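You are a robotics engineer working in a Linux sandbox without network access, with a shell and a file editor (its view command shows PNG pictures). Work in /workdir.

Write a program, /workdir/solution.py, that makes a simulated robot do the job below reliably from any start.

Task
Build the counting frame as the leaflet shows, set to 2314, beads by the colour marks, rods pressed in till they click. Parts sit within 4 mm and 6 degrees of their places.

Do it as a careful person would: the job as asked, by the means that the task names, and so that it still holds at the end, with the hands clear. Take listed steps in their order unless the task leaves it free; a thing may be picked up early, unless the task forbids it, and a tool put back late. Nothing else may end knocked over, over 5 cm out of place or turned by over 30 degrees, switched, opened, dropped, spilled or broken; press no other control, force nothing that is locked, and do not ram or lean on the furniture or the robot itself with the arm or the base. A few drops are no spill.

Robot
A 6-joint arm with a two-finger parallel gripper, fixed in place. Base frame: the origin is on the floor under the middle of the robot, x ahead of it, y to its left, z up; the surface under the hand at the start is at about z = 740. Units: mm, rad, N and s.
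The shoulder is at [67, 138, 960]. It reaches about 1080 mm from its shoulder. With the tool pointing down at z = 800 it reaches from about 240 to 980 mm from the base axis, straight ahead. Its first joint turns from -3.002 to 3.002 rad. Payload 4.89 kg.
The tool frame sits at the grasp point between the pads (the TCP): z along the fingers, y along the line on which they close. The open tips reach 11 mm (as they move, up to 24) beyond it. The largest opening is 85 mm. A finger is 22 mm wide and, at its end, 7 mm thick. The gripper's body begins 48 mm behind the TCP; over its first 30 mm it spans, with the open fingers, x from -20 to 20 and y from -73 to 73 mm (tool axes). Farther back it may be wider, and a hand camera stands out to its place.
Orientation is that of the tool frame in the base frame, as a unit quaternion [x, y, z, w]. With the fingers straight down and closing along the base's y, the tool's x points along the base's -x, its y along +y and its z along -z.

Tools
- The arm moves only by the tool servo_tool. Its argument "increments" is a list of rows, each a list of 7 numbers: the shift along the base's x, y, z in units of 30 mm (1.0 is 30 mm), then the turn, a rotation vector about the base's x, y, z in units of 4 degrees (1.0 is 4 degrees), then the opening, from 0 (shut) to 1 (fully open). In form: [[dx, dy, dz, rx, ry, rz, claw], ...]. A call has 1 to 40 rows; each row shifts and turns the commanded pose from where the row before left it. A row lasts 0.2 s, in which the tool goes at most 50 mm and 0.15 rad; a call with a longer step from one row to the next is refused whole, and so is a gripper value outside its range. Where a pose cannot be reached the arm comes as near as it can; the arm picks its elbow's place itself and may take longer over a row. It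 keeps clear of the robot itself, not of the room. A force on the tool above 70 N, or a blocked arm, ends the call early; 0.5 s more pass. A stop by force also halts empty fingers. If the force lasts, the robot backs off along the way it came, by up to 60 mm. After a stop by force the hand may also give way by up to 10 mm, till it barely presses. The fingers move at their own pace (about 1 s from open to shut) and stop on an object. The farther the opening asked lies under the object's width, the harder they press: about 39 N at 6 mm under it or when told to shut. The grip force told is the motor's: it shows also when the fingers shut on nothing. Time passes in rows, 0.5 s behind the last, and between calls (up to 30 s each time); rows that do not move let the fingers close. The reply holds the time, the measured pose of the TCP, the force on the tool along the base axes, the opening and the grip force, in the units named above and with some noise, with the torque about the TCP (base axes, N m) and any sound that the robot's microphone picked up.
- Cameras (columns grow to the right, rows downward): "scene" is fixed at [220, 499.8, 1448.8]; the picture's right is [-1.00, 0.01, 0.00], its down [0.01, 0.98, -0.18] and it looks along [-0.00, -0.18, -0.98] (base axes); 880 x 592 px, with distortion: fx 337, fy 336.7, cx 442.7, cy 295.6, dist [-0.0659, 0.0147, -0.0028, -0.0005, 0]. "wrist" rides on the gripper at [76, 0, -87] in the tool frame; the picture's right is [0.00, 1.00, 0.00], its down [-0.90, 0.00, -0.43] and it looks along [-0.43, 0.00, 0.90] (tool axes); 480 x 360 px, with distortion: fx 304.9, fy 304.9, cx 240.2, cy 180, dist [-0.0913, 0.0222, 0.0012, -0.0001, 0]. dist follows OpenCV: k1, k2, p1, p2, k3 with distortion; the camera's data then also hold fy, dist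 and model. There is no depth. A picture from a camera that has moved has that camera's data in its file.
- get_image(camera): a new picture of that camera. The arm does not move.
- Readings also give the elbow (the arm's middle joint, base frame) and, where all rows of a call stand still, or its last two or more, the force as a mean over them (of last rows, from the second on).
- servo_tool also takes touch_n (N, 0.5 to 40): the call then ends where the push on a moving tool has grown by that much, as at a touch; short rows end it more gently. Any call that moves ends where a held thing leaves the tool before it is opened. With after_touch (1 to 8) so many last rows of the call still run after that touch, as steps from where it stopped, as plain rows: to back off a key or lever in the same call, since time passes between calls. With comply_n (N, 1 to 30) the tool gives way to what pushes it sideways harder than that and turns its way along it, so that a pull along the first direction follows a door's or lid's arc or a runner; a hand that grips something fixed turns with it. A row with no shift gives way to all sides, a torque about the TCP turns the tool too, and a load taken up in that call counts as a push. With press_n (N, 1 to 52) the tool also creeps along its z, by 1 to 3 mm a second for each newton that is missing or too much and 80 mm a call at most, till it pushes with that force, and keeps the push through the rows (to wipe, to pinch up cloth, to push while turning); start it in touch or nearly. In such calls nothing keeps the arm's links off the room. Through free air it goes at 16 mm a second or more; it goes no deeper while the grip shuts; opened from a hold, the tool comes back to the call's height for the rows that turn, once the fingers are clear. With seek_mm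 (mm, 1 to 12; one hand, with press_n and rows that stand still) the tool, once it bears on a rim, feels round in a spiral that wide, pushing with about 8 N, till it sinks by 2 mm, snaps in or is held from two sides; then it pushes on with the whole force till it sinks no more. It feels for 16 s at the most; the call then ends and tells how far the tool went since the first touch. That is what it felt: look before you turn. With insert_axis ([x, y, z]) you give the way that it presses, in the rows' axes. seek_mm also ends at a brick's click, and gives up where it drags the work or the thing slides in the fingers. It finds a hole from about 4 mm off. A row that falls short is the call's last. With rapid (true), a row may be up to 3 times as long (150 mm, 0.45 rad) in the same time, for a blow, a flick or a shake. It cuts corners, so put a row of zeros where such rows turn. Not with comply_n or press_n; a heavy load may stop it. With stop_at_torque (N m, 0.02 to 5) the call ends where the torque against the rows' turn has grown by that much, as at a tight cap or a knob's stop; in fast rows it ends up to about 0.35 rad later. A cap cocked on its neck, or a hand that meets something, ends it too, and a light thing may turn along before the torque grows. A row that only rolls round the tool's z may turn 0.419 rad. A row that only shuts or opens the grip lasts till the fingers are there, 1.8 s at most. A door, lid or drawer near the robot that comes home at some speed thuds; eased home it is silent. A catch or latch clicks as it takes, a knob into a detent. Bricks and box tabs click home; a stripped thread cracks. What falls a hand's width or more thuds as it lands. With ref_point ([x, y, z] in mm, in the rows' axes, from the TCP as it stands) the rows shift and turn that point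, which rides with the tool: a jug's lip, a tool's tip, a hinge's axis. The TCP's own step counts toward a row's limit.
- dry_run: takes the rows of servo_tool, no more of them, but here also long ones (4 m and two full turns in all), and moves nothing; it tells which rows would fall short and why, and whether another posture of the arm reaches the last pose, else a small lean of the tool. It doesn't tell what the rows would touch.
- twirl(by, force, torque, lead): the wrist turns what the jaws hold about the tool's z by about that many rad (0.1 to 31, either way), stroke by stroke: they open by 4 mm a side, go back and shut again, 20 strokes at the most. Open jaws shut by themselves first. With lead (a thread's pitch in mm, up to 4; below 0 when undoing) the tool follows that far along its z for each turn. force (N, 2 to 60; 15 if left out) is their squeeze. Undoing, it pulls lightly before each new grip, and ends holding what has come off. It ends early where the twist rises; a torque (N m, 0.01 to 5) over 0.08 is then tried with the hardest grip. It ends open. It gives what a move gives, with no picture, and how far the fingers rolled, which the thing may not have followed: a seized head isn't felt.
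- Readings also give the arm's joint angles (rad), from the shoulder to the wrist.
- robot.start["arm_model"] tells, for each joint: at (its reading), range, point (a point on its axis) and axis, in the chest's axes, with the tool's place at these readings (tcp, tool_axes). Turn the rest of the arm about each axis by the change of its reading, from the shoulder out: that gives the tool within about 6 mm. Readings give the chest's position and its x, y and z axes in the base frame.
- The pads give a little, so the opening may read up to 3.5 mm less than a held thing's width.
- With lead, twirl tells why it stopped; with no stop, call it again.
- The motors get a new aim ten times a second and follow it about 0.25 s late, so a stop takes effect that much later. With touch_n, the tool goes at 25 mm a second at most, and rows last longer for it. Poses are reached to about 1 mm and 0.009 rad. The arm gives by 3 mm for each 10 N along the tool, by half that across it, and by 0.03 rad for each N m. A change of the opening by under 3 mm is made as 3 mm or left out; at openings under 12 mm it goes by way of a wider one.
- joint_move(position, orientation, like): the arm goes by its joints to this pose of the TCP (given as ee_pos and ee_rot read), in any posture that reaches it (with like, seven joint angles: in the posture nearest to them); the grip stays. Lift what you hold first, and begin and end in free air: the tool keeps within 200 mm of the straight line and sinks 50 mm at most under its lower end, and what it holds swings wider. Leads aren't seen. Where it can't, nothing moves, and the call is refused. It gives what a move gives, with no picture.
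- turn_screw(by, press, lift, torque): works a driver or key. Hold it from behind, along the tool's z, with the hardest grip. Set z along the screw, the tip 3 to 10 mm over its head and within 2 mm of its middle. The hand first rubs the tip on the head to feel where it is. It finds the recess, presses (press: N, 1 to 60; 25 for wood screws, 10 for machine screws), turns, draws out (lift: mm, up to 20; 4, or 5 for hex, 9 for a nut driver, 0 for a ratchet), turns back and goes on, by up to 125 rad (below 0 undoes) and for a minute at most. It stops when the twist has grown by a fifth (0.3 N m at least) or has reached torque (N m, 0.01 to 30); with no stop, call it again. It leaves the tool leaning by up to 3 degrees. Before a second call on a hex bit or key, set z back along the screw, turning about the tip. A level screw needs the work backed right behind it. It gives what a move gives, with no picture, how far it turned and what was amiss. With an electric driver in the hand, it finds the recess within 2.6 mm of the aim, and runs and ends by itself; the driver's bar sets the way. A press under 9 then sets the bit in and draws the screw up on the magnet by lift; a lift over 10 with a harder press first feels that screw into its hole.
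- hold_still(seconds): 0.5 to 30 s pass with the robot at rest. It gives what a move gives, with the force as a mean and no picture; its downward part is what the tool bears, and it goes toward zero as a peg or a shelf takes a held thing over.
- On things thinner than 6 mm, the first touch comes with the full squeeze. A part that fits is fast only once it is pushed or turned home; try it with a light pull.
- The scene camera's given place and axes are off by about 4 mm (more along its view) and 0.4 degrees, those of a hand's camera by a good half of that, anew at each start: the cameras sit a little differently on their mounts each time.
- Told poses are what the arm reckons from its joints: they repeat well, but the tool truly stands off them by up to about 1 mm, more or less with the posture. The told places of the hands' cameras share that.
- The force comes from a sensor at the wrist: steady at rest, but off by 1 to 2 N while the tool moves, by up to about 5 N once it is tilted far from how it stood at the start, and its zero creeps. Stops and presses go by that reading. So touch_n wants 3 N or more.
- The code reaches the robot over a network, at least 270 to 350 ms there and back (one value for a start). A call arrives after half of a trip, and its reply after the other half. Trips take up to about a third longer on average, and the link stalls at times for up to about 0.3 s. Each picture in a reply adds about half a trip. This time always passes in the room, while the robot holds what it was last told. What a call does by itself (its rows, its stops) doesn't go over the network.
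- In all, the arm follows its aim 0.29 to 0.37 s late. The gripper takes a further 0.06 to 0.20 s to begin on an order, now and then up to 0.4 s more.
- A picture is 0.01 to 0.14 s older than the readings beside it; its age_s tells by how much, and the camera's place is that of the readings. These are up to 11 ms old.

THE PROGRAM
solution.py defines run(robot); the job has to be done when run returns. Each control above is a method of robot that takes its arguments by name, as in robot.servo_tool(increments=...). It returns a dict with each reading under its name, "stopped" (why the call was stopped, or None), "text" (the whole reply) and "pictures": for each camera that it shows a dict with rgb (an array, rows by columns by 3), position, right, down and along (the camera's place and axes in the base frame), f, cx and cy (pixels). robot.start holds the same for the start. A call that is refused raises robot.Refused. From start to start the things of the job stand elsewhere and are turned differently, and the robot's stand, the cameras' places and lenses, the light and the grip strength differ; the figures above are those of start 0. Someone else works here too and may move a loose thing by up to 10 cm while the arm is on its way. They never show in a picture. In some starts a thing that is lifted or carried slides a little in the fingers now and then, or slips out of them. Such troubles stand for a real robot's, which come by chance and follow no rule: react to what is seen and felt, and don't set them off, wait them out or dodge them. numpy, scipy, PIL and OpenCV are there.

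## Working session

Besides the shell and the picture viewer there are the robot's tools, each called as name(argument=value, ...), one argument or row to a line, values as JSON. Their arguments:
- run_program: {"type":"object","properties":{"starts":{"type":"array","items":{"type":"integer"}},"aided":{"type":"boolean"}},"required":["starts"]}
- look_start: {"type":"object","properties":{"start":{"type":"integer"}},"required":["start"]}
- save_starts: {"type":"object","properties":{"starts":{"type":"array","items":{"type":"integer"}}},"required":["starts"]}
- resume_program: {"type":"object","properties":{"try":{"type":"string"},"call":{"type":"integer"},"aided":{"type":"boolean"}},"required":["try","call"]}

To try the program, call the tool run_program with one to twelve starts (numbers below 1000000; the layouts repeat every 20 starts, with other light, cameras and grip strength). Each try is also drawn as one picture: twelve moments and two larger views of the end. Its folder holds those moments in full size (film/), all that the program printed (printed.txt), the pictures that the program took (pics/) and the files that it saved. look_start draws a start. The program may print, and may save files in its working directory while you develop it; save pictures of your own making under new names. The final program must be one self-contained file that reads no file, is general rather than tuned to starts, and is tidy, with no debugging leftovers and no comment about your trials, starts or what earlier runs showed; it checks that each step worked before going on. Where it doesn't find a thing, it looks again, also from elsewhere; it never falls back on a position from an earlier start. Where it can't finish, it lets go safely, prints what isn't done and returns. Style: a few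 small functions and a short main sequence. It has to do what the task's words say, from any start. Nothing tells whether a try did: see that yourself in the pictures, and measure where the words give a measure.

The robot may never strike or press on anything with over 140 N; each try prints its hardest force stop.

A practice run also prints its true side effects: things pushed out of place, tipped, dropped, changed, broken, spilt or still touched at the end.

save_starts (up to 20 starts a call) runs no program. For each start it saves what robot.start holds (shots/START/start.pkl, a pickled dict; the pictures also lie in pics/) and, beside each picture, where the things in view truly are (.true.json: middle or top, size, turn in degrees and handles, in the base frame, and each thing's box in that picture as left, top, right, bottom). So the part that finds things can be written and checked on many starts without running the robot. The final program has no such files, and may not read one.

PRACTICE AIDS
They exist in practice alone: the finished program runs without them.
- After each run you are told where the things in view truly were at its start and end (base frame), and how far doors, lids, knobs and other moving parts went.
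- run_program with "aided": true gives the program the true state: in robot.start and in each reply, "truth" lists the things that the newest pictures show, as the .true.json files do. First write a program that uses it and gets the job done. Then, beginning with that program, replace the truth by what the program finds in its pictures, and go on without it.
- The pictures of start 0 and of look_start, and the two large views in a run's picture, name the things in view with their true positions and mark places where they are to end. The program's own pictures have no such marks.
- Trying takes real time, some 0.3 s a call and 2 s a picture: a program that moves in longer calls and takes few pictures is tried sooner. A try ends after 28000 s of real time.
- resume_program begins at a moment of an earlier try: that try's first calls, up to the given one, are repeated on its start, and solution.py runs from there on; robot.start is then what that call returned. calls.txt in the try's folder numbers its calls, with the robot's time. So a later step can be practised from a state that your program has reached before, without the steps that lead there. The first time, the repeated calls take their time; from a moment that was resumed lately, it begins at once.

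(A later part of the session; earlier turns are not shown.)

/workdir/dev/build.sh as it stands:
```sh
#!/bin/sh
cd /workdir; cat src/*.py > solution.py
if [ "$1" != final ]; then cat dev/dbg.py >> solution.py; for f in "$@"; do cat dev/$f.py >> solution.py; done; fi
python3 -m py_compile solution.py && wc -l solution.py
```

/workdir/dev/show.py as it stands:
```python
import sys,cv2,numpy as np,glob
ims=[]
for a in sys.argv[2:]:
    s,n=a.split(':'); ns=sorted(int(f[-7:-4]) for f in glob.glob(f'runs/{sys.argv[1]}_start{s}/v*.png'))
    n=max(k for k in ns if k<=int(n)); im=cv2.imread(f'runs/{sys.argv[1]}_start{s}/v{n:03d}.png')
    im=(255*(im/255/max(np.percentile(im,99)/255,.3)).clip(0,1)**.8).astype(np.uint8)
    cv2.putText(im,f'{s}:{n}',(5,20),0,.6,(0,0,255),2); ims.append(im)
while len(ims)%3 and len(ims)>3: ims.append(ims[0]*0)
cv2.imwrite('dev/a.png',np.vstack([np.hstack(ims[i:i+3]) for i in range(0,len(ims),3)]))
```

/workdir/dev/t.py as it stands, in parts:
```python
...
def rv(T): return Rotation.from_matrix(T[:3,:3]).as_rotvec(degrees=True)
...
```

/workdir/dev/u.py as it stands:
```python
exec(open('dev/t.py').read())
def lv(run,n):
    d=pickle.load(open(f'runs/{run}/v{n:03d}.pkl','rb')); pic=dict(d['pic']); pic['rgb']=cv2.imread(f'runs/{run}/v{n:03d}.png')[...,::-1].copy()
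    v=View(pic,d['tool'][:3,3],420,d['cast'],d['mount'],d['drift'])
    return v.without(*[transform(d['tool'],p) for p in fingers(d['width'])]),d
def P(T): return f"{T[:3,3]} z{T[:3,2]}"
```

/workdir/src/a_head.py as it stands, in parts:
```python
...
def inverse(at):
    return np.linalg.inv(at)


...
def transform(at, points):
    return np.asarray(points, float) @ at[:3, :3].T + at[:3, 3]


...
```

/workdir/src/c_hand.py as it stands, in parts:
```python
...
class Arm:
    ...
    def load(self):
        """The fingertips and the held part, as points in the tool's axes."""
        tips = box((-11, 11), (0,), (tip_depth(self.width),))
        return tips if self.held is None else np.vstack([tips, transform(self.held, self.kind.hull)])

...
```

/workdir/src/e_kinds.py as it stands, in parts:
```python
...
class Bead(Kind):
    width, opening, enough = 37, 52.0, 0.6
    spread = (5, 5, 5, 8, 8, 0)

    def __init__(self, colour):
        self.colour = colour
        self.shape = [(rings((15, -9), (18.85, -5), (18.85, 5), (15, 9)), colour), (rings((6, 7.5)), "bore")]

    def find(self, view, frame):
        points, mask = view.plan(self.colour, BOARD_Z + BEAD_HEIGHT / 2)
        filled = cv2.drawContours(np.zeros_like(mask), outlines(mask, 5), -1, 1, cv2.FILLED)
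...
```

```bash
cd /workdir; python3 - <<'E'
import json,glob,numpy as np
for s in range(0,20):
    f=glob.glob(f'shots/{s}/pics/*scene*.true.json')
    if not f: continue
    T=json.load(open(f[0])); T=T if isinstance(T,list) else T.get('things',T)
    if s==0: print(sorted({t['name'] for t in T}), [t for t in T if t['name'] not in('counting bead','wooden rod')])
    base=[t for t in T if 'base' in t['name']][0]
    print(s,[ (t['name'],np.round(np.array(t.get('centre',t.get('top')))-np.array(base.get('centre',base.get('top'))))[:2].tolist(),t.get('turn')) for t in T if t['name'] not in('counting bead','wooden rod','top bar')][:3], sum(t['name']=='counting bead' for t in T))
E
```

```text
['counting bead', 'top bar', 'wooden rod'] [{'name': 'top bar', 'centre': [353.0, 424.0, 757.0], 'size': [224.0, 24.0, 18.0], 'yaw': -42.0, 'tilt': 0, 'foot_top_z': [748.0, 766.0], 'box': [334, 280, 422, 361]}]Traceback (most recent call last):
  File "<stdin>", line 7, in <module>
IndexError: list index out of range
```

```bash
cd /workdir; sed -i 's/    spread = (5, 5, 5, 8, 8, 0)/    spread = (5, 5, 5, 2, 2, 0)/' src/e_kinds.py; dev/build.sh drop
```

```text
1217 solution.py
```

run_program(
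  starts=[1,10,15,19,20,14,53,2],
  aided=true,
)

```text
start 1: the program ran to its end; ended at 1052 s after 528 calls; force stops 0; side effects: none; picture: runs/015_start1/film.png
truly, at the start (base frame, mm): counting bead middle [735.0, 318.0, 757.0], turned -45.0 degrees; counting bead middle [253.0, 542.0, 757.0], turned 46.0 degrees; counting bead middle [750.0, 189.0, 757.0], turned -31.0 degrees; counting bead middle [318.0, 559.0, 757.0], turned -45.0 degrees; counting bead middle [590.0, 180.0, 757.0], turned -45.0 degrees; counting bead middle [832.0, 223.0, 753.0], turned 69.0 degrees; counting bead middle [366.0, 496.0, 757.0], turned -45.0 degrees; counting bead middle [683.0, 112.0, 757.0], turned -72.0 degrees; counting bead middle [317.0, 437.0, 757.0], turned -45.0 degrees; counting bead middle [665.0, 247.0, 757.0], turned -45.0 degrees; top bar middle [460.0, 318.0, 757.0], turned -42.0 degrees; wooden rod middle [380.0, 615.0, 821.0], turned -135.0 degrees; wooden rod middle [417.0, 652.0, 821.0], turned -135.0 degrees; wooden rod middle [417.0, 578.0, 821.0], turned -135.0 degrees; wooden rod middle [454.0, 615.0, 821.0], turned -135.0 degrees; counting frame base middle [555.0, 414.0, 764.0], turned -45.0 degrees
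truly, at the end (base frame, mm): counting bead middle [491.0, 478.0, 807.0], turned 58.0 degrees; counting bead middle [491.0, 479.0, 789.0], turned 54.0 degrees; counting bead middle [536.0, 435.0, 825.0], turned -120.0 degrees; counting bead middle [536.0, 434.0, 807.0], turned 168.0 degrees; counting bead middle [536.0, 436.0, 789.0], turned -136.0 degrees; counting bead middle [579.0, 391.0, 789.0], turned 67.0 degrees; counting bead middle [623.0, 348.0, 807.0], turned 45.0 degrees; counting bead middle [624.0, 348.0, 825.0], turned 22.0 degrees; counting bead middle [623.0, 348.0, 789.0], turned 46.0 degrees; counting bead middle [623.0, 348.0, 843.0], turned 45.0 degrees; top bar middle [524.0, 384.0, 789.0], turned -47.0 degrees; wooden rod middle [535.0, 435.0, 825.0], turned -135.0 degrees; wooden rod middle [624.0, 348.0, 825.0], turned -135.0 degrees; wooden rod middle [491.0, 479.0, 825.0], turned -135.0 degrees; wooden rod middle [579.0, 392.0, 825.0], turned -134.0 degrees; counting frame base middle [557.0, 413.0, 764.0], turned -45.0 degrees
Stopped: the fingers missed the part. Not done: the top bar.
calls 528 t 1052.0 events thud@128 DROP bead@128 add_beadred1@132:bead is not on its rod add_beadred1@149:bead sat crooked in the  thud@180 DROP bead@180 add_beadred2@183:bead is not on its rod add_beadred2@202:bead sat crooked in the  thud@249 DROP bead@249 add_beadyellow2@252:bead is not on its rod DROP bar@403 rescueBar@429:fingers missed the part rescueBar@443:fingers missed the part rescueBar@457:fingers missed the part rescueBar@470:fingers missed the part rescueBar@484:fingers missed the part rescueBar@498:fingers missed the part rescueBar@512:fingers missed the part rescueBar@526:fingers missed the part set_bar@526:fingers missed the part

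start 10: the program ran to its end; ended at 990 s after 464 calls; force stops 0; side effects: cf red1 on the floor; picture: runs/015_start10/film.png
truly, at the start (base frame, mm): counting bead middle [771.0, 495.0, 757.0], turned -45.0 degrees; counting bead middle [250.0, 663.0, 757.0], turned -144.0 degrees; counting bead middle [807.0, 373.0, 757.0], turned 163.0 degrees; counting bead middle [353.0, 735.0, 757.0], turned -45.0 degrees; counting bead middle [626.0, 357.0, 757.0], turned -45.0 degrees; counting bead middle [868.0, 431.0, 757.0], turned 14.0 degrees; counting bead middle [402.0, 673.0, 757.0], turned -45.0 degrees; counting bead middle [754.0, 297.0, 754.0], turned -38.0 degrees; counting bead middle [352.0, 614.0, 757.0], turned -45.0 degrees; counting bead middle [700.0, 424.0, 757.0], turned -45.0 degrees; top bar middle [495.0, 495.0, 757.0], turned -42.0 degrees; wooden rod middle [416.0, 792.0, 821.0], turned -135.0 degrees; wooden rod middle [452.0, 829.0, 821.0], turned -135.0 degrees; wooden rod middle [452.0, 755.0, 821.0], turned -135.0 degrees; wooden rod middle [489.0, 792.0, 821.0], turned -135.0 degrees
truly, at the end (base frame, mm): counting bead middle [525.0, 657.0, 789.0], turned 67.0 degrees; counting bead middle [807.0, 373.0, 757.0], turned 163.0 degrees; counting bead middle [353.0, 735.0, 757.0], turned -45.0 degrees; counting bead middle [626.0, 357.0, 757.0], turned -45.0 degrees; counting bead middle [868.0, 431.0, 757.0], turned 14.0 degrees; counting bead middle [402.0, 673.0, 757.0], turned -45.0 degrees; counting bead middle [766.0, 230.0, 749.0], turned -21.0 degrees; counting bead middle [352.0, 614.0, 757.0], turned -45.0 degrees; counting bead middle [700.0, 424.0, 757.0], turned -45.0 degrees; top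 bar middle [495.0, 495.0, 757.0], turned -42.0 degrees; wooden rod middle [568.0, 613.0, 825.0], turned -135.0 degrees; wooden rod middle [656.0, 525.0, 825.0], turned -135.0 degrees; wooden rod middle [525.0, 656.0, 825.0], turned -135.0 degrees; wooden rod middle [612.0, 569.0, 825.0], turned -134.0 degrees; counting frame base middle [590.0, 591.0, 764.0], turned -45.0 degrees; craft board middle [562.0, 562.0, 744.0], turned -45.0 degrees
truly, parts that move: room door lever turns from 0 (shut) to 40 (open) degrees: -0 at the start, -0 to -0 on the way, -0 at the end
Stopped: the bead is not on its rod. Not done: red bead 2, yellow bead 1, yellow bead 2, yellow bead 3, green bead 1, blue bead 1, blue bead 2, blue bead 3, blue bead 4, the top bar.
calls 464 t 989.5 events thud@77 DROP rod@77 set_rodgreen@106:rod is not in its hole thud@117 DROP rod@117 set_rodgreen@146:rod is not in its hole DROP bead@217 thud@218 add_beadred1@220:bead is not on its rod thud@232 DROP bead@232 add_beadred1@235:bead is not on its rod add_beadred1@254:bead sat crooked in the  add_beadred2@295:bead is not on its rod add_beadred2@319:bead is not on its rod add_beadred2@343:bead is not on its rod add_beadred2@367:bead is not on its rod add_beadred2@391:bead is not on its rod add_beadred2@415:bead is not on its rod add_beadred2@439:bead is not on its rod add_beadred2@463:bead is not on its rod

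start 15: the program ran to its end; ended at 972 s after 500 calls; force stops 0; side effects: none; picture: runs/015_start15/film.png
truly, at the start (base frame, mm): counting bead middle [700.0, 354.0, 757.0], turned -45.0 degrees; counting bead middle [185.0, 522.0, 757.0], turned 57.0 degrees; counting bead middle [727.0, 116.0, 749.0], turned -18.0 degrees; counting bead middle [283.0, 594.0, 757.0], turned -45.0 degrees; counting bead middle [555.0, 216.0, 757.0], turned -45.0 degrees; counting bead middle [759.0, 274.0, 757.0], turned -166.0 degrees; counting bead middle [331.0, 532.0, 757.0], turned -45.0 degrees; counting bead middle [611.0, 126.0, 757.0], turned 163.0 degrees; counting bead middle [281.0, 472.0, 757.0], turned -45.0 degrees; counting bead middle [629.0, 283.0, 757.0], turned -45.0 degrees; top bar middle [424.0, 354.0, 757.0], turned -42.0 degrees; wooden rod middle [345.0, 651.0, 821.0], turned -135.0 degrees; wooden rod middle [382.0, 687.0, 821.0], turned -135.0 degrees; wooden rod middle [382.0, 614.0, 821.0], turned -135.0 degrees; wooden rod middle [419.0, 651.0, 821.0], turned -135.0 degrees; craft board middle [491.0, 421.0, 744.0], turned -45.0 degrees
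truly, at the end (base frame, mm): counting bead middle [452.0, 520.0, 807.0], turned -138.0 degrees; counting bead middle [451.0, 520.0, 789.0], turned -42.0 degrees; counting bead middle [494.0, 475.0, 825.0], turned -108.0 degrees; counting bead middle [494.0, 475.0, 807.0], turned -138.0 degrees; counting bead middle [495.0, 475.0, 789.0], turned -139.0 degrees; counting bead middle [538.0, 431.0, 789.0], turned -91.0 degrees; counting bead middle [582.0, 388.0, 825.0], turned 45.0 degrees; counting bead middle [583.0, 388.0, 807.0], turned -112.0 degrees; counting bead middle [582.0, 388.0, 789.0], turned 51.0 degrees; counting bead middle [582.0, 387.0, 843.0], turned 134.0 degrees; top bar middle [517.0, 453.0, 888.0], turned -45.0 degrees; wooden rod middle [582.0, 387.0, 825.0], turned -138.0 degrees; wooden rod middle [451.0, 519.0, 825.0], turned -135.0 degrees; wooden rod middle [495.0, 475.0, 825.0], turned 49.0 degrees; counting frame base middle [517.0, 453.0, 764.0], turned -45.0 degrees; craft board middle [492.0, 421.0, 744.0], turned -45.0 degrees
calls 500 t 971.6 events DROP rod@55 set_rodyellow@83:rod is not in its hole DROP rod@94 set_rodyellow@122:rod is not in its hole add_beadred1@245:part does not go in thud@370 DROP bead@370 add_beadblue1@373:bead is not on its rod thud@443 DROP bead@443 add_beadblue4@447:bead is not on its rod

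start 19: the program ran to its end; ended at 1175 s after 549 calls; force stops 0; side effects: cf rod3 on the floor; picture: runs/015_start19/film.png
truly, at the start (base frame, mm): counting bead middle [771.0, 283.0, 757.0], turned -45.0 degrees; counting bead middle [254.0, 470.0, 757.0], turned 63.0 degrees; counting bead middle [799.0, 58.0, 749.0], turned 156.0 degrees; counting bead middle [348.0, 544.0, 757.0], turned -124.0 degrees; counting bead middle [626.0, 145.0, 757.0], turned -45.0 degrees; counting bead middle [903.0, 221.0, 752.0], turned -14.0 degrees; counting bead middle [402.0, 461.0, 757.0], turned -45.0 degrees; counting bead middle [696.0, 103.0, 757.0], turned -45.0 degrees; counting bead middle [352.0, 402.0, 757.0], turned -45.0 degrees; counting bead middle [700.0, 212.0, 757.0], turned -45.0 degrees; top bar middle [495.0, 283.0, 757.0], turned -42.0 degrees; wooden rod middle [416.0, 580.0, 821.0], turned -135.0 degrees; wooden rod middle [452.0, 617.0, 821.0], turned -135.0 degrees; wooden rod middle [452.0, 543.0, 821.0], turned -135.0 degrees; wooden rod middle [489.0, 580.0, 821.0], turned -135.0 degrees; craft board middle [562.0, 350.0, 744.0], turned -45.0 degrees
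truly, at the end (base frame, mm): counting bead middle [771.0, 283.0, 757.0], turned -45.0 degrees; counting bead middle [254.0, 470.0, 757.0], turned 63.0 degrees; counting bead middle [799.0, 58.0, 749.0], turned 156.0 degrees; counting bead middle [349.0, 544.0, 757.0], turned -124.0 degrees; counting bead middle [626.0, 145.0, 757.0], turned -45.0 degrees; counting bead middle [904.0, 221.0, 752.0], turned -14.0 degrees; counting bead middle [402.0, 461.0, 757.0], turned -45.0 degrees; counting bead middle [696.0, 103.0, 757.0], turned -45.0 degrees; counting bead middle [352.0, 402.0, 757.0], turned -45.0 degrees; counting bead middle [700.0, 212.0, 757.0], turned -45.0 degrees; top bar middle [495.0, 283.0, 757.0], turned -42.0 degrees; wooden rod middle [568.0, 400.0, 825.0], turned -135.0 degrees; wooden rod middle [612.0, 357.0, 825.0], turned -134.0 degrees; wooden rod middle [525.0, 444.0, 825.0], turned -135.0 degrees; counting frame base middle [590.0, 378.0, 764.0], turned -45.0 degrees; craft board middle [562.0, 350.0, 744.0], turned -45.0 degrees
Stopped: the rod is not in its hole. Not done: the blue rod, red bead 1, red bead 2, yellow bead 1, yellow bead 2, yellow bead 3, green bead 1, blue bead 1, blue bead 2, blue bead 3, blue bead 4, the top bar.
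calls 549 t 1174.7 events DROP rod@79 thud@81 set_rodgreen@107:rod is not in its hole DROP rod@116 set_rodgreen@142:rod is not in its hole set_rodblue@226:rod is not in its hole set_rodblue@271:rod is not in its hole set_rodblue@318:rod is not in its hole set_rodblue@363:rod is not in its hole set_rodblue@410:rod is not in its hole set_rodblue@455:rod is not in its hole set_rodblue@501:rod is not in its hole set_rodblue@548:rod is not in its hole

start 20: the program ran to its end; ended at 1101 s after 563 calls; force stops 0; side effects: none; picture: runs/015_start20/film.png
truly, at the start (base frame, mm): counting bead middle [629.0, 424.0, 757.0], turned -45.0 degrees; counting bead middle [133.0, 628.0, 757.0], turned -36.0 degrees; counting bead middle [702.0, 224.0, 749.0], turned 92.0 degrees; counting bead middle [212.0, 665.0, 757.0], turned -45.0 degrees; counting bead middle [484.0, 286.0, 757.0], turned -45.0 degrees; counting bead middle [776.0, 301.0, 749.0], turned 80.0 degrees; counting bead middle [260.0, 602.0, 757.0], turned -45.0 degrees; counting bead middle [593.0, 225.0, 757.0], turned -153.0 degrees; counting bead middle [211.0, 543.0, 757.0], turned -45.0 degrees; counting bead middle [559.0, 354.0, 757.0], turned -45.0 degrees; top bar middle [354.0, 424.0, 757.0], turned -42.0 degrees; wooden rod middle [274.0, 721.0, 821.0], turned -135.0 degrees; wooden rod middle [311.0, 758.0, 821.0], turned -135.0 degrees; wooden rod middle [311.0, 684.0, 821.0], turned -135.0 degrees; wooden rod middle [348.0, 721.0, 821.0], turned -135.0 degrees; craft board middle [421.0, 491.0, 744.0], turned -45.0 degrees
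truly, at the end (base frame, mm): counting bead middle [383.0, 585.0, 807.0], turned 144.0 degrees; counting bead middle [384.0, 585.0, 789.0], turned -126.0 degrees; counting bead middle [428.0, 543.0, 825.0], turned 0.0 degrees; counting bead middle [427.0, 541.0, 807.0], turned -138.0 degrees; counting bead middle [427.0, 541.0, 789.0], turned -134.0 degrees; counting bead middle [471.0, 498.0, 789.0], turned 172.0 degrees; counting bead middle [514.0, 454.0, 825.0], turned -6.0 degrees; counting bead middle [514.0, 454.0, 807.0], turned -64.0 degrees; counting bead middle [515.0, 454.0, 789.0], turned 21.0 degrees; counting bead middle [514.0, 454.0, 843.0], turned 65.0 degrees; top bar middle [449.0, 520.0, 888.0], turned -45.0 degrees; wooden rod middle [427.0, 542.0, 825.0], turned -135.0 degrees; wooden rod middle [515.0, 454.0, 825.0], turned 148.0 degrees; wooden rod middle [383.0, 586.0, 825.0], turned -135.0 degrees; wooden rod middle [471.0, 498.0, 825.0], turned -136.0 degrees; counting frame base middle [449.0, 520.0, 764.0], turned -45.0 degrees
calls 563 t 1100.8 events thud@101 DROP rod@101 set_rodblue@132:rod is not in its hole thud@143 DROP rod@143 set_rodblue@174:rod is not in its hole set_rodblue@235:part does not go in thud@284 DROP bead@284 add_beadred2@287:bead is not on its rod thud@297 DROP bead@297 add_beadred2@300:bead is not on its rod add_beadyellow1@327:part has moved DROP bar@498 set_bar@532:bar is not down on the r

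start 14: the program ran to its end; ended at 1083 s after 569 calls; force stops 0; side effects: none; picture: runs/015_start14/film.png
truly, at the start (base frame, mm): counting bead middle [806.0, 389.0, 757.0], turned -45.0 degrees; counting bead middle [309.0, 593.0, 757.0], turned 22.0 degrees; counting bead middle [850.0, 214.0, 749.0], turned 119.0 degrees; counting bead middle [390.0, 666.0, 757.0], turned 69.0 degrees; counting bead middle [661.0, 251.0, 757.0], turned -45.0 degrees; counting bead middle [902.0, 290.0, 751.0], turned -174.0 degrees; counting bead middle [437.0, 567.0, 757.0], turned -45.0 degrees; counting bead middle [836.0, 126.0, 749.0], turned 94.0 degrees; counting bead middle [387.0, 508.0, 757.0], turned -45.0 degrees; counting bead middle [735.0, 318.0, 757.0], turned -45.0 degrees; top bar middle [530.0, 389.0, 757.0], turned -42.0 degrees; wooden rod middle [451.0, 686.0, 821.0], turned -135.0 degrees; wooden rod middle [488.0, 723.0, 821.0], turned -135.0 degrees; wooden rod middle [488.0, 649.0, 821.0], turned -135.0 degrees; wooden rod middle [525.0, 686.0, 821.0], turned -135.0 degrees; yellow t-shirt middle [271.0, 780.0, 792.0], its own corners (two of the hem, then the upper outer ends) [[331.0, 876.0, 795.0], [382.0, 821.0, 789.0], [338.0, 753.0, 791.0], [248.0, 846.0, 792.0]], the middle of its top edge [348.0, 861.0, 791.0], 27% lying open
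truly, at the end (base frame, mm): counting bead middle [559.0, 550.0, 807.0], turned -136.0 degrees; counting bead middle [560.0, 550.0, 789.0], turned -118.0 degrees; counting bead middle [604.0, 506.0, 825.0], turned -77.0 degrees; counting bead middle [604.0, 506.0, 807.0], turned -4.0 degrees; counting bead middle [605.0, 506.0, 789.0], turned -135.0 degrees; counting bead middle [648.0, 463.0, 789.0], turned -173.0 degrees; counting bead middle [692.0, 419.0, 807.0], turned 46.0 degrees; counting bead middle [691.0, 419.0, 843.0], turned -177.0 degrees; counting bead middle [691.0, 419.0, 789.0], turned 70.0 degrees; counting bead middle [691.0, 419.0, 825.0], turned 45.0 degrees; top bar middle [626.0, 484.0, 888.0], turned 135.0 degrees; wooden rod middle [604.0, 506.0, 825.0], turned -45.0 degrees; wooden rod middle [692.0, 419.0, 825.0], turned -119.0 degrees; wooden rod middle [560.0, 550.0, 825.0], turned -135.0 degrees; wooden rod middle [648.0, 462.0, 825.0], turned -135.0 degrees; counting frame base middle [626.0, 484.0, 764.0], turned -45.0 degrees
truly, parts that move: room door lever turns from 0 (shut) to 40 (open) degrees: -0 at the start, -0 to -0 on the way, -0 at the end
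calls 569 t 1083.0 events thud@59 DROP rod@59 set_rodyellow@86:rod is not in its hole thud@155 DROP rod@155 set_rodblue@182:rod is not in its hole thud@227 DROP bead@227 add_beadred1@230:bead is not on its rod add_beadred2@255:part has moved add_beadyellow2@303:thing is in the fingers' thud@334 DROP bead@334 add_beadyellow3@337:bead is not on its rod add_beadyellow3@346:thing is in the fingers' DROP bead@401 add_beadblue1@405:bead is not on its rod DROP bar@498 set_bar@533:bar is not down on the r

start 53: the program ran to its end; ended at 1077 s after 534 calls; force stops 0; side effects: none; picture: runs/015_start53/film.png
truly, at the start (base frame, mm): counting bead middle [877.0, 389.0, 757.0], turned -45.0 degrees; counting bead middle [379.0, 581.0, 757.0], turned 97.0 degrees; counting bead middle [898.0, 272.0, 757.0], turned -33.0 degrees; counting bead middle [460.0, 629.0, 757.0], turned -45.0 degrees; counting bead middle [732.0, 251.0, 757.0], turned -45.0 degrees; counting bead middle [967.0, 214.0, 749.0], turned 97.0 degrees; counting bead middle [508.0, 567.0, 757.0], turned -45.0 degrees; counting bead middle [839.0, 184.0, 757.0], turned -50.0 degrees; counting bead middle [458.0, 508.0, 757.0], turned -45.0 degrees; counting bead middle [806.0, 318.0, 757.0], turned -45.0 degrees; top bar middle [601.0, 389.0, 757.0], turned -42.0 degrees; wooden rod middle [522.0, 686.0, 821.0], turned -135.0 degrees; wooden rod middle [559.0, 723.0, 821.0], turned -135.0 degrees; wooden rod middle [559.0, 649.0, 821.0], turned -135.0 degrees; wooden rod middle [595.0, 686.0, 821.0], turned -135.0 degrees
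truly, at the end (base frame, mm): counting bead middle [631.0, 550.0, 807.0], turned -134.0 degrees; counting bead middle [631.0, 550.0, 789.0], turned 6.0 degrees; counting bead middle [675.0, 508.0, 825.0], turned -118.0 degrees; counting bead middle [674.0, 506.0, 807.0], turned 134.0 degrees; counting bead middle [674.0, 506.0, 789.0], turned -135.0 degrees; counting bead middle [718.0, 462.0, 789.0], turned -41.0 degrees; counting bead middle [762.0, 419.0, 807.0], turned 45.0 degrees; counting bead middle [762.0, 419.0, 825.0], turned 37.0 degrees; counting bead middle [763.0, 419.0, 789.0], turned 45.0 degrees; counting bead middle [762.0, 419.0, 843.0], turned 44.0 degrees; top bar middle [697.0, 485.0, 888.0], turned -45.0 degrees; wooden rod middle [675.0, 506.0, 825.0], turned -135.0 degrees; wooden rod middle [718.0, 463.0, 825.0], turned -110.0 degrees; wooden rod middle [631.0, 550.0, 825.0], turned -135.0 degrees; wooden rod middle [762.0, 419.0, 825.0], turned 73.0 degrees; counting frame base middle [697.0, 485.0, 764.0], turned -45.0 degrees
truly, parts that move: room door lever turns from 0 (shut) to 40 (open) degrees: -0 at the start, -0 to -0 on the way, -0 at the end
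calls 534 t 1077.2 events thud@82 DROP rod@82 set_rodgreen@110:rod is not in its hole DROP rod@119 set_rodgreen@147:rod is not in its hole set_rodblue@231:rod is not in its hole thud@331 DROP bead@331 add_beadyellow2@335:bead is not on its rod DROP bead@346 add_beadyellow2@349:bead is not on its rod thud@402 DROP bead@402 add_beadgreen1@405:bead is not on its rod

start 2: the program ran to its end; ended at 1052 s after 518 calls; force stops 0; side effects: none; picture: runs/015_start2/film.png
truly, at the start (base frame, mm): counting bead middle [771.0, 495.0, 757.0], turned -45.0 degrees; counting bead middle [290.0, 679.0, 757.0], turned -45.0 degrees; counting bead middle [822.0, 299.0, 749.0], turned -36.0 degrees; counting bead middle [341.0, 745.0, 757.0], turned -131.0 degrees; counting bead middle [626.0, 357.0, 757.0], turned -45.0 degrees; counting bead middle [916.0, 354.0, 749.0], turned 40.0 degrees; counting bead middle [402.0, 673.0, 757.0], turned -45.0 degrees; counting bead middle [755.0, 235.0, 749.0], turned 111.0 degrees; counting bead middle [352.0, 614.0, 757.0], turned -45.0 degrees; counting bead middle [700.0, 424.0, 757.0], turned -45.0 degrees; top bar middle [495.0, 495.0, 757.0], turned -42.0 degrees; wooden rod middle [416.0, 792.0, 821.0], turned -135.0 degrees; wooden rod middle [452.0, 829.0, 821.0], turned -135.0 degrees; wooden rod middle [452.0, 755.0, 821.0], turned -135.0 degrees; wooden rod middle [489.0, 792.0, 821.0], turned -135.0 degrees; yellow t-shirt middle [235.0, 886.0, 792.0], its own corners (two of the hem, then the upper outer ends) [[295.0, 982.0, 795.0], [346.0, 927.0, 789.0], [302.0, 859.0, 791.0], [212.0, 952.0, 792.0]], the middle of its top edge [312.0, 967.0, 791.0], 27% lying open
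truly, at the end (base frame, mm): counting bead middle [525.0, 657.0, 807.0], turned -135.0 degrees; counting bead middle [525.0, 656.0, 789.0], turned -72.0 degrees; counting bead middle [568.0, 612.0, 825.0], turned 171.0 degrees; counting bead middle [569.0, 613.0, 807.0], turned 168.0 degrees; counting bead middle [569.0, 612.0, 789.0], turned -125.0 degrees; counting bead middle [612.0, 568.0, 789.0], turned 135.0 degrees; counting bead middle [656.0, 524.0, 807.0], turned 44.0 degrees; counting bead middle [655.0, 525.0, 825.0], turned -86.0 degrees; counting bead middle [656.0, 525.0, 843.0], turned -75.0 degrees; counting bead middle [657.0, 526.0, 789.0], turned 45.0 degrees; top bar middle [590.0, 591.0, 888.0], turned -45.0 degrees; wooden rod middle [569.0, 613.0, 825.0], turned -135.0 degrees; wooden rod middle [656.0, 525.0, 825.0], turned -135.0 degrees; wooden rod middle [525.0, 656.0, 825.0], turned -110.0 degrees; wooden rod middle [612.0, 569.0, 825.0], turned -135.0 degrees; counting frame base middle [590.0, 591.0, 764.0], turned -45.0 degrees
calls 518 t 1052.2 events thud@31 DROP rod@31 set_rodred@60:rod is not in its hole thud@175 DROP bead@175 add_beadred1@179:bead is not on its rod thud@266 DROP bead@266 add_beadyellow3@269:bead is not on its rod thud@321 DROP bead@321 add_beadblue1@324:bead is not on its rod thud@339 SLIP@339 add_beadblue1@342:bead is not on its rod thud@392 SLIP@392 add_beadblue3@394:bead is not on its rod DROP bar@448 set_bar@483:bar is not down on the r
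```

```bash
cd /workdir; grep -v "settle\|   fit\|   servo" runs/015_start19/log.txt | awk -F'[][ ]' '$2>=76 && $2<=228' | cut -c1-190 | grep -v "sticks \['LyingRod'\] \[\]"; echo; grep -v "settle\|   fit\|   servo" runs/015_start53/log.txt | awk -F'[][ ]' '$2>=165 && $2<=240' | cut -c1-190| grep -v "sticks \['LyingRod'\] \[\]"
```

```text
[76 139] fetch ['StandingRod'] 9.5
[79 145] DROP rod
[80 147] measure [] RAISED Lost('the part slipped out of the fingers')
[80 147] measure_rod [] RAISED Lost('the part slipped out of the fingers')
[84 158] feel [2] left 0.5 err [ 0.08 -0.48  0.09]
[85 159] tap [20] None
[97 183] sticks ['LyingRod'] [((45, -120, -13), 90)]
[107 204] rescue ['LyingRod'] 
[107 204] set_rod ['green'] RAISED Retry('the rod is not in its hole')
[109 211] choose_grasp [] part (-266, 71, 41) tilt 0 yaw 0 held [-0. -0. 41.] [-0.  0. -0.] crowd -0.0
[113 218] feel [5, 5] left 0.4 err [ 0.27  0.27 -0.14]
[115 222] fetch ['StandingRod'] 9.5
[116 224] DROP rod
[117 226] measure [] RAISED Lost('the part slipped out of the fingers')
[117 226] measure_rod [] RAISED Lost('the part slipped out of the fingers')
[121 236] feel [2] left 0.5 err [-0.42  0.32 -0.11]
[122 238] tap [20] None
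[142 277] rescue ['LyingRod'] 
[142 277] set_rod ['green'] RAISED Retry('the rod is not in its hole')
[148 289] survey [] {'StandingRod': [(-266, 71, 40)], 'red': [(-303, -173, -22), (195, 62, -24)], 'yellow': [(194, -138, -32), (-289, -51, -32), (376, -78, -32)], 'green': [(327, 107, -22)],
[150 299] choose_grasp [] part (-266, 71, 41) tilt 0 yaw 0 held [-0. -0. 41.] [-0.  0. -0.] crowd -0.0
[154 307] feel [5, 5] left 0.7 err [ 0.38 -0.15 -0.52]
[156 310] fetch ['StandingRod'] 9.5
[168 329] measure [] held [ 0.8  -0.26 39.33] [ 0.05 -0.54  0.04] frame [590.36 379.52 781.26] [ -0.     0.   -44.88]
[170 334] feel [] left 15.4 err [ 0.   -0.08 15.41]
[171 335] measure_rod [] held [ 0.64 -0.26 39.74] [ 0.05 -0.54  0.04]
[176 343] feel [3] left 4.2 err [ 0.02 -0.12  4.2 ]
[179 349] set_rod ['green'] 
[186 361] survey [] {'StandingRod': [], 'red': [(-303, -173, -24), (195, 61, -24)], 'yellow': [(193, -138, -32), (-290, -50, -32), (375, -78, -32)], 'green': [(326, 106, -21)], 'blue': [(-18
[200 386] survey [] {'StandingRod': [], 'red': [(-302, -173, -24), (194, 61, -24)], 'yellow': [(186, -140, -30), (-292, -53, -30), (374, -79, -32)], 'green': [(334, 108, -22)], 'blue': [(-18
[200 386] fetch ['StandingRod'] RAISED Lost('the part is nowhere to be seen')
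[205 408] feel [2] left 0.6 err [ 0.35 -0.29 -0.36]
[206 410] tap [20] None
[226 450] rescue ['LyingRod'] 
[226 450] set_rod ['blue'] RAISED Retry('the rod is not in its hole')

[166 332] feel [] left 13.0 err [ 0.14 -0.57 13.04]
[167 333] measure_rod [] held [26.26 -0.09 58.53] [ 0.29 45.65 -0.16]
[172 342] feel [3] left 4.3 err [0.68 0.06 4.21]
[182 362] feel [2] left 6.9 err [-0.    0.81  6.8 ]
[184 365] tap [20] 109.60414302153367
[184 365] set_rod ['green'] 
[191 377] survey [] {'StandingRod': [], 'red': [(-294, -155, -23), (195, 60, -23)], 'yellow': [(193, -139, -31), (-271, -61, -31), (292, -8, -23)], 'green': [(382, -1, -31)], 'blue': [(-185,
[205 403] survey [] {'StandingRod': [], 'red': [(-293, -154, -23), (195, 59, -23)], 'yellow': [(193, -137, -31), (-273, -64, -29), (292, -7, -31)], 'green': [(383, -1, -31)], 'blue': [(-182,
[205 403] fetch ['StandingRod'] RAISED Lost('the part is nowhere to be seen')
[209 424] feel [2] left 0.6 err [ 0.17  0.06 -0.6 ]
[210 425] tap [20] None
[212 429] sticks ['LyingRod'] [((-211, -9, -12), -9)]
[214 433] sticks ['LyingRod'] [((-211, -9, -12), -9), ((-206, 36, -12), -3)]
[216 435] sticks ['LyingRod'] [((-210, -10, -12), -9), ((-205, 35, -12), -3)]
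[216 435] choose_grasp [24] part (-210, -10, -27) tilt 0 yaw -9 held [-25.   0.  21.] [-0.  0.  0.] crowd 4.6
[219 449] feel [] left 9.0 err [0.34 0.1  9.  ]
[222 454] take_stick ['LyingRod'] 9.6
[228 470] feel [3] left 11.2 err [-0.08 -0.17 11.2 ]
[231 474] put_down [] (155, -90, 46)
[231 474] rescue ['LyingRod'] 
[231 474] set_rod ['blue'] RAISED Retry('the rod is not in its hole')
[234 480] choose_grasp [] part (173, -88, -27) tilt 90 yaw 91 held [26.83 -0.   57.38] [ 0. 45. -0.] crowd 9.0
[238 490] feel [5, 5] left 1.0 err [ 0.86  0.32 -0.29]
[240 494] fetch ['LyingRod'] 9.9
```

```bash
cd /workdir; grep -v "settle\|   fit" runs/015_start1/log.txt | awk -F'[][ ]' '$2>=400 && $2<=458' | cut -c1-200; python3 dev/show.py 015 1:424 1:438 1:520
```

```text
[402 760] measure [0, -110] held [-40.85  -0.27  16.57] [-0.   -0.29  0.27] frame [557.55 413.71 780.03] [ -0.     0.   -44.62]
[403 763] DROP bar
[409 774]    servo {'touch_n': 4.0} [501.4 469.  916. ] F [-0.7, 0.6, 0.1] w 0.0  []
[409 774] feel [2] left 0.9 err [-0.63  0.5   0.47]
[410 776] tap [-78, 6] None
[415 785]    servo {'touch_n': 4.0} [613.7 359.7 915.5] F [-0.9, 0.4, -0.1] w 0.0  []
[415 785] feel [2] left 1.0 err [ 0.63  0.77 -0.03]
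[416 786] tap [78, 6] None
[418 790] sticks ['Bar'] [((-16, -31, -12), 87)]
[420 795] sticks ['Bar'] [((-29, 39, -12), 90)]
[422 798] sticks ['Bar'] [((-39, 32, -12), 90)]
[422 798] choose_grasp [38] part (-39, 32, 5) tilt 0 yaw 90 held [25.  -0.  20.6] [-0.  0. -0.] crowd 53.4
[424 809]    servo {'touch_n': 4.0} [535.3 481.4 817.3] F [-1.0, 0.5, -0.1] w 38.0  []
[425 811]    servo {'touch_n': 4.0} [535.4 481.4 803.1] F [-0.4, 0.7, 1.2] w 38.0 stopped ["stopped in row 6: the force on the tool changed by as much as was asked; the commanded pose now lies on the 
[425 811] feel [] left 8.6 err [ 0.8 -0.7  8.5]
[429 817] take_stick ['Bar'] RAISED Retry('the fingers missed the part')
[429 817] rescue ['Bar'] RAISED Retry('the fingers missed the part')
[432 823] sticks ['Bar'] [((-15, -32, -12), 87)]
[434 828] sticks ['Bar'] [((-29, 40, -12), 90)]
[436 830] sticks ['Bar'] [((-39, 33, -12), 90)]
[436 830] choose_grasp [38] part (-39, 33, 5) tilt 0 yaw 90 held [-45.    0.   20.6] [-0.  0. -0.] crowd 55.2
[438 842]    servo {'touch_n': 4.0} [585.5 433.8 817.5] F [-0.8, 0.9, 0.1] w 38.4  []
[439 843]    servo {'touch_n': 4.0} [585.4 434.8 816.4] F [-1.7, 3.6, -0.8] w 38.0 stopped ["stopped in row 3: the force on the tool changed by as much as was asked; the commanded pose now lies on the
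[439 843] feel [] left 21.9 err [ 0.49  1.49 21.8 ]
[443 850] take_stick ['Bar'] RAISED Retry('the fingers missed the part')
[443 850] rescue ['Bar'] RAISED Retry('the fingers missed the part')
[446 856] sticks ['Bar'] [((-10, -32, -12), 87)]
[448 860] sticks ['Bar'] [((-28, 40, -12), 90)]
[450 863] sticks ['Bar'] [((-39, 33, -12), 90)]
[450 863] choose_grasp [38] part (-39, 33, 5) tilt 0 yaw 90 held [25.   0.  20.6] [-0.  0. -0.] crowd 52.9
[452 874]    servo {'touch_n': 4.0} [536.2 482.7 817.9] F [-0.5, 0.7, 0.3] w 38.4  []
[453 876]    servo {'touch_n': 4.0} [536.1 482.5 802.8] F [-0.8, 0.6, 1.6] w 38.4 stopped ["stopped in row 6: the force on the tool changed by as much as was asked; the commanded pose now lies on the 
[453 876] feel [] left 8.2 err [ 0.59 -0.01  8.2 ]
[457 882] take_stick ['Bar'] RAISED Retry('the fingers missed the part')
[457 882] rescue ['Bar'] RAISED Retry('the fingers missed the part')
```

View /workdir/dev/a.png

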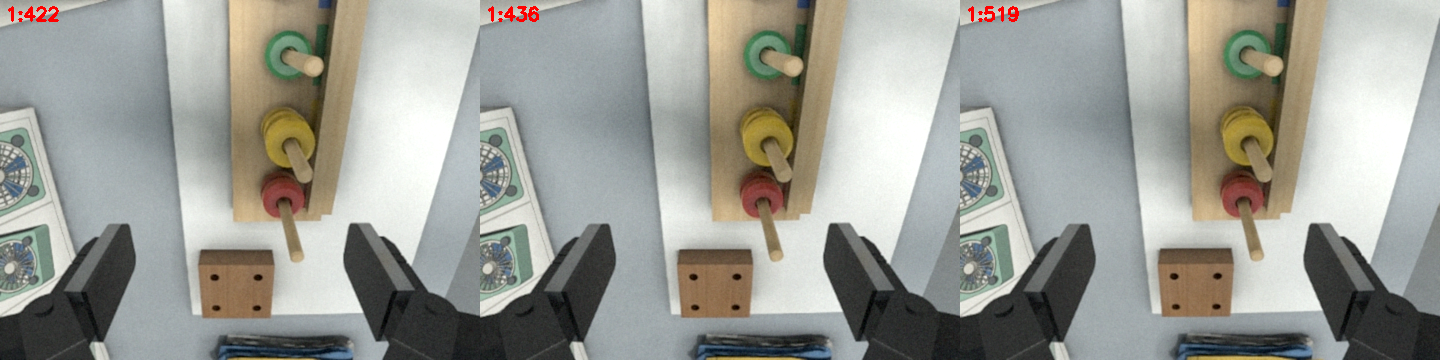

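```bash
cd /workdir; grep -v "   servo" runs/015_start15/log.txt | awk -F'[][ ]' '$2>=196 && $2<=262' | cut -c1-170; echo; grep -v "   servo\|settle" runs/015_start20/log.txt | awk -F'[][ ]' '$2>=176 && $2<=262' | cut -c1-170
```

```text
[198 395] set_rod ['blue'] 
[201 400] choose_grasp [] part (-287, -186, -23) tilt 0 yaw 0 held [ 0.  -0.  15.5] [-0.  0. -0.] crowd -0.0
[204 404]    fit refit share 0.99 moved [-1.17  0.05 -0.1 ] [ 0.64  0.73 -0.  ]
[205 408] feel [5, 5] left 0.4 err [ 0.21 -0.26 -0.3 ]
[207 412] fetch ['red'] 37.6
[210 417]    fit best_fit share 0.91 moved [ 0.55 -0.36  0.06] [-0.28  0.11 -0.01]
[210 417]    fit track_frame share 0.99 moved [ 0.61 -0.45  0.02] [-0.   -0.    0.16]
[210 417] measure [-85] held [ 0.58 -0.29 15.56] [-0.28  0.11 -0.01] frame [520.47 449.22 780.01] [ -0.    0.  -45.1]
[212 421] settle [] err [ 0.32 -0.06  4.63] 0.27 load 0.36
[213 423] feel [3] left 63.3 err [ 0.32 -0.06 63.33]
[214 425] feel [9] left 62.0 err [-0.08  0.04 62.03]
[217 429] settle [] err [ 0.36 -0.2   1.63] 0.19 load 0.45
[218 431] feel [3] left 62.9 err [ 0.36  0.2  62.93]
[219 434] feel [9] left 51.0 err [-0.64  0.2  51.03]
[222 438] settle [] err [-0.12 -0.23  2.43] 0.49 load 0.42
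[223 440] feel [3] left 62.8 err [ 0.28 -0.43 62.83]
[224 444] feel [9] left 51.0 err [ 0.98 -0.53 51.03]
[226 446] settle [] err [ 0.26 -0.32  4.23] 0.22 load 0.38
[227 449] feel [3] left 61.5 err [ 0.46 -0.12 61.53]
[228 451] feel [9] left 61.2 err [ 0.16 -0.12 61.23]
[230 453] settle [] err [-0.01 -0.2   4.43] 0.29 load 0.36
[231 456] feel [3] left 60.7 err [ 0.19  0.3  60.73]
[232 457] feel [9] left 60.5 err [ 0.29  0.7  60.53]
[236 462] settle [] err [ 0.31 -0.94  0.73] 0.13 load 1.07
[237 464] feel [3] left 61.9 err [ 0.61 -0.54 61.93]
[238 466] feel [9] left 61.8 err [ 0.61 -0.34 61.83]
[242 471] settle [] err [-0.06 -0.09  0.43] 0.25 load 0.16
[243 474] feel [3] left 51.5 err [-0.46  0.41 51.53]
[244 476] feel [9] left 51.1 err [-0.36  0.51 51.13]
[245 477] add_bead ['red', 1] RAISED Retry('the part does not go in')
[248 480]    fit best_fit share 0.96 moved [-3.21  0.44 -2.54] [ 0.14 15.34 -0.  ]
[248 480]    fit track_frame share 0.98 moved [-5.26  0.87  0.  ] [-0.   -0.   -0.25]
[251 484]    fit best_fit share 0.95 moved [0.06 0.13 0.07] [ 0.21  0.3  -0.03]
[251 484]    fit track_frame share 0.99 moved [ 0.08 -0.05  0.  ] [-0.   -0.   -0.02]
[251 484] measure [-85] held [ 1.6   0.19 12.38] [ 0.08 15.75  0.03] frame [517.4  453.47 780.01] [ -0.     0.   -45.37]
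[255 490] settle [] err [-0.83 -0.5  -0.06] 0.46 load 0.99
[256 492] feel [3] left 63.8 err [-0.83 -0.1  63.84]
[258 502] feel [9] left 1.1 err [-1.03 -0.   -0.26]
[262 510]    fit track_frame share 0.98 moved [-0.22 -0.16  0.  ] [-0.    0.   -0.07]
[262 510] count_stack ['red'] 1
[262 510] add_bead ['red', 1] 

[177 351] choose_grasp [] part (78, -80, -26) tilt 90 yaw -90 held [26.83  0.   57.38] [ 0. 45. -0.] crowd -0.0
[180 357]    fit refit share 1.00 moved [ 0.26  0.08 -0.16] [-0.1  -0.04  0.  ]
[181 361] feel [5, 5] left 1.0 err [0.7  0.05 0.7 ]
[183 365] fetch ['LyingRod'] 9.5
[187 373]    fit best_fit share 0.69 moved [1.03 0.03 4.47] [ 0.07 -0.35 -0.06]
[187 373]    fit best_fit share 0.69 moved [ 0.64  0.03 -1.21] [ 0.07 -0.12 -0.05]
[187 373]    fit best_fit share 0.70 moved [ 0.22  0.02 -6.9 ] [ 0.07  0.12 -0.05]
[187 373]    fit best_fit share 0.65 moved [ 2.66  0.   -9.52] [ 0.06 -1.23 -0.04]
[187 373]    fit best_fit share 0.63 moved [-2.    0.    4.24] [ 0.07 -1.11 -0.04]
[187 373]    fit best_fit share 0.69 moved [0.2  0.02 2.67] [ 0.07  6.23 -0.05]
[187 373]    fit best_fit share 0.68 moved [-0.79  0.03  4.59] [  0.08 -20.21  -0.04]
[187 373]    fit best_fit share 0.69 moved [1.31 0.01 1.89] [ 0.06 19.84 -0.05]
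[187 373]    fit track_frame share 0.97 moved [-0.04  0.25 -0.01] [0.   0.   0.07]
[191 379]    fit best_fit share 0.71 moved [-1.07  0.45  0.32] [-0.08  0.49 -0.22]
[191 379]    fit best_fit share 0.72 moved [-1.55  0.45 -5.32] [-0.08  0.76 -0.22]
[191 379]    fit best_fit share 0.64 moved [ 2.49  0.3  -7.84] [-0.14 -1.37 -0.11]
[191 379]    fit best_fit share 0.65 moved [  2.59   0.29 -12.79] [-0.15 -1.41 -0.1 ]
[191 379]    fit best_fit share 0.66 moved [-3.93  0.53 -0.09] [-0.01 -0.31 -0.31]
[191 379]    fit best_fit share 0.71 moved [-0.7   0.42  0.15] [-0.11  6.29 -0.21]
[191 379]    fit best_fit share 0.63 moved [-1.54  0.42  4.5 ] [ -0.04 -16.35  -0.2 ]
[191 379]    fit best_fit share 0.71 moved [-2.17  0.46 -1.17] [-0.14 20.76 -0.24]
[191 379]    fit track_frame share 0.97 moved [-0.26  0.06  0.  ] [-0.    0.    0.04]
[191 379] measure [] held [26.98  0.36 62.09] [ 0.1  45.15 -0.27] frame [449.18 519.89 779.12] [ -0.     0.   -44.98]
[193 385] feel [] left 12.7 err [-0.42 -0.01 12.66]
[194 386] measure_rod [] held [27.03  0.36 58.85] [ 0.1  45.15 -0.27]
[199 392] feel [3] left 23.3 err [-0.28 -0.28 23.31]
[200 395] feel [13] left 23.0 err [-0.28  0.12 23.01]
[205 401] feel [3] left 22.9 err [-0.04 -0.14 22.91]
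[206 404] feel [13] left 22.6 err [ 0.56  0.46 22.61]
[209 408] feel [3] left 23.0 err [ 0.28  0.68 23.01]
[210 410] feel [13] left 22.8 err [ 0.28  0.68 22.81]
[215 417] feel [3] left 22.8 err [-0.02  0.16 22.81]
[216 419] feel [13] left 22.6 err [ 0.18  0.56 22.61]
[221 425] feel [3] left 22.6 err [ 0.16  0.18 22.61]
[222 428] feel [13] left 22.3 err [ 0.26 -0.22 22.31]
[227 434] feel [3] left 22.5 err [ 0.4   0.8  22.51]
[228 436] feel [13] left 22.4 err [ 0.8  -0.   22.41]
[233 443] feel [3] left 22.4 err [ 0.64  0.24 22.41]
[234 445] feel [13] left 22.2 err [ 0.64  0.44 22.21]
[235 446] set_rod ['blue'] RAISED Retry('the part does not go in')
[239 451]    fit best_fit share 0.69 moved [-0.98 -0.47 -0.14] [0.31 4.86 0.11]
[239 451]    fit best_fit share 0.68 moved [-1.62 -0.47 -5.77] [0.31 5.5  0.1 ]
[239 451]    fit best_fit share 0.68 moved [ -2.16  -0.46 -11.36] [0.31 5.86 0.1 ]
[239 451]    fit best_fit share 0.63 moved [  1.46  -0.46 -12.4 ] [0.32 4.05 0.09]
[239 451]    fit best_fit share 0.68 moved [-1.4  -0.47 -0.12] [ 0.3  -0.59  0.11]
[239 451]    fit best_fit share 0.66 moved [ 0.35 -0.47 -0.52] [0.31 8.6  0.1 ]
[239 451]    fit best_fit share 0.69 moved [-1.96 -0.48 -0.27] [  0.28 -14.24   0.13]
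[239 451]    fit best_fit share 0.66 moved [ 1.   -0.47 -1.44] [ 0.33 21.56  0.08]
[239 451]    fit track_frame share 0.98 moved [ 0.27 -0.14 -0.01] [-0.    0.   -0.02]
[243 457]    fit best_fit share 0.71 moved [-1.04  0.21  0.93] [-0.16  0.34 -0.04]
[243 457]    fit best_fit share 0.71 moved [-1.49  0.21 -4.72] [-0.16  0.61 -0.04]
[243 457]    fit best_fit share 0.64 moved [ 1.08  0.19 -7.48] [-0.16 -0.74 -0.02]
[243 457]    fit best_fit share 0.69 moved [  0.75   0.32 -11.2 ] [-0.11 -0.47 -0.13]
[243 457]    fit best_fit share 0.75 moved [-2.15  0.34  1.42] [-0.1  -5.08 -0.15]
[243 457]    fit best_fit share 0.71 moved [-0.77  0.21  0.89] [-0.16  6.22 -0.04]
[243 457]    fit best_fit share 0.65 moved [-1.15  0.21  2.24] [ -0.15 -20.    -0.05]
[243 457]    fit best_fit share 0.70 moved [-0.17  0.21  0.51] [-0.17 19.9  -0.02]
[243 457]    fit track_frame share 0.98 moved [-0.28  0.27  0.  ] [-0.    0.   -0.03]
[243 457] measure [] held [29.85 -0.   57.34] [ 0.3  50.93 -0.23] frame [449.26 519.99 779.11] [ -0.     0.   -45.03]
[245 463] feel [] left 13.5 err [ 0.29  0.33 13.48]
[246 464] measure_rod [] held [29.79  0.   55.06] [ 0.3  50.93 -0.23]
[249 470] feel [3] left 4.5 err [-0.16  0.09  4.45]
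[252 475] set_rod ['blue'] 
[255 480] choose_grasp [] part (-300, -147, -22) tilt 0 yaw 0 held [ 0.   0.  15.5] [-0.  0. -0.] crowd -0.0
[258 485]    fit refit share 0.97 moved [-0.65  0.3  -0.86] [ 0.12 -0.35  0.  ]
[259 489] feel [5, 5] left 1.1 err [-0.62 -0.04 -0.9 ]
[261 493] fetch ['red'] 37.5
```

```bash
cd /workdir; cat > dev/t22.py <<'E'
exec(open('dev/u.py').read())
import re,sys
for run in sorted(glob.glob(f'runs/{sys.argv[1]}_start*')):
    L=open(run+'/log.txt').read().split('\n'); out=[]
    for i,l in enumerate(L):
        if 'measure [-85]' in l and 'RAISED' not in l:
            seq=[]
            for m in L[i+1:]:
                if 'feel' in m: seq.append(float(re.search(r'left ([\d.]+)',m)[1]))
                if 'add_bead' in m or 'count_stack' in m: break
            c=next(m for m in L[i:] if 'add_bead' in m); c=re.search(r"'(\w)",c)[1]
            out.append(c+('.' if len(seq)==1 else str(len(seq))))
    print(run[5:],' '.join(out))
E
python3 dev/t22.py 015; python3 dev/t22.py 014; python3 dev/t22.py 013; python3 - <<'E'
exec(open('dev/u.py').read())
for n in (210,251):
    v,d=lv('015_start15',n); F=d['frame']
    for t in d['truth']:
        p=transform(inverse(F),t['centre'])
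        if abs(p[0])<130 and abs(p[1])<100: print(n,t['name'],p.round(1),t['tilt'],t.get('yaw'))
    print('held est',transform(inverse(F),(d['tool']@d['held'])[:3,3]), 'mount',d['mount'][:3,3],rv(d['mount']),'drift',d['drift'])
E
grep fit_mount runs/015_start*/log.txt | cut -c1-200
```

```text
015_start1 r0 r. r. y. y. y. g. b. b. b. b.
015_start10 r.
015_start14 r. r. y. y. y. g. b0 b. b. b. b.
015_start15 r14 r2 r. y. y. y. g. b. b. b. b0 b.
015_start19 
015_start2 r0 r. r. y. y. y. g. b. b. b. b.
015_start20 r2 r. y. y2 y. g. b. b. b. b.
015_start53 r. r. y. y0 y. y. g. b. b. b. b.
014_start1 r0 r.
014_start10 
014_start15 
014_start17 r.
014_start19 r. r. y. y0
014_start20 
014_start3 r. r. y0 y. y. y. g. b. b. b. b.
014_start6 r. r. y2 y. y. g. b. b. b. b.
013_start14 r.
013_start2 r.
013_start53 r.
013_start9 r.
210 counting bead [-93.2 -84.1 148. ] 1 -34.0
210 wooden rod [93.8 -0.5 45. ] 0 -137.0
210 wooden rod [31.5 -0.8 45. ] 0 -136.0
210 wooden rod [-92.9  -1.4  45. ] 0 -135.0
210 wooden rod [-30.7  -1.1  45. ] 180 49.0
210 counting frame base [  0.4  -0.9 -16. ] 0 -45.0
held est [-93.16 -84.25 147.61] mount [ 1.8   2.11 -0.52] [-0.3  -0.01  0.04] drift [ 1.04 -0.51  0.37]
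251 counting bead [-92.  -85.4 147. ] 1 -46.0
251 wooden rod [92.8 -0.8 45. ] 0 -137.0
251 wooden rod [30.5 -1.2 45. ] 0 -136.0
251 wooden rod [-93.2  -1.2  45. ] 0 -135.0
251 wooden rod [-31.   -0.9  45. ] 180 49.0
251 counting frame base [ -0.6  -1.4 -16. ] 0 -45.0
held est [-93.19 -85.2  148.02] mount [ 1.8   2.11 -0.52] [-0.3  -0.01  0.04] drift [ 1.04 -0.51  0.37]
runs/015_start1/log.txt:[14 24] fit_mount [] [0.47 1.16 0.56] [-0.27  0.13  0.04] [554.13 413.02 780.62] [ -0.     0.   -44.96]
runs/015_start10/log.txt:[14 25] fit_mount [] [ 1.48 -0.   -2.64] [-0.2   0.   -0.03] [590.12 589.04 780.8 ] [ -0.    -0.   -45.06]
runs/015_start14/log.txt:[18 32] fit_mount [] [-0.85 -0.34  1.89] [-0.22 -0.09  0.12] [625.87 485.96 779.61] [ -0.    0.  -44.8]
runs/015_start15/log.txt:[14 24] fit_mount [] [ 1.8   2.11 -0.52] [-0.3  -0.01  0.04] [520.98 449.09 780.35] [ -0.     0.   -45.24]
runs/015_start19/log.txt:[14 24] fit_mount [] [ 3.75 -1.58 -0.62] [ 0.15 -0.04 -0.07] [591.7  378.86 781.82] [  0.     0.   -44.84]
runs/015_start2/log.txt:[14 26] fit_mount [] [-1.19  0.2  -0.5 ] [-0.07 -0.08  0.16] [588.59 592.21 780.3 ] [ -0.     0.   -44.92]
runs/015_start20/log.txt:[14 24] fit_mount [] [-0.36  0.97  2.07] [-0.12  0.09  0.04] [449.3  517.99 779.6 ] [ -0.     0.   -45.09]
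runs/015_start53/log.txt:[18 35] fit_mount [] [ 1.11 -1.51  0.04] [ 0.01 -0.08  0.11] [697.37 483.41 780.41] [ -0.     0.   -44.82]
```

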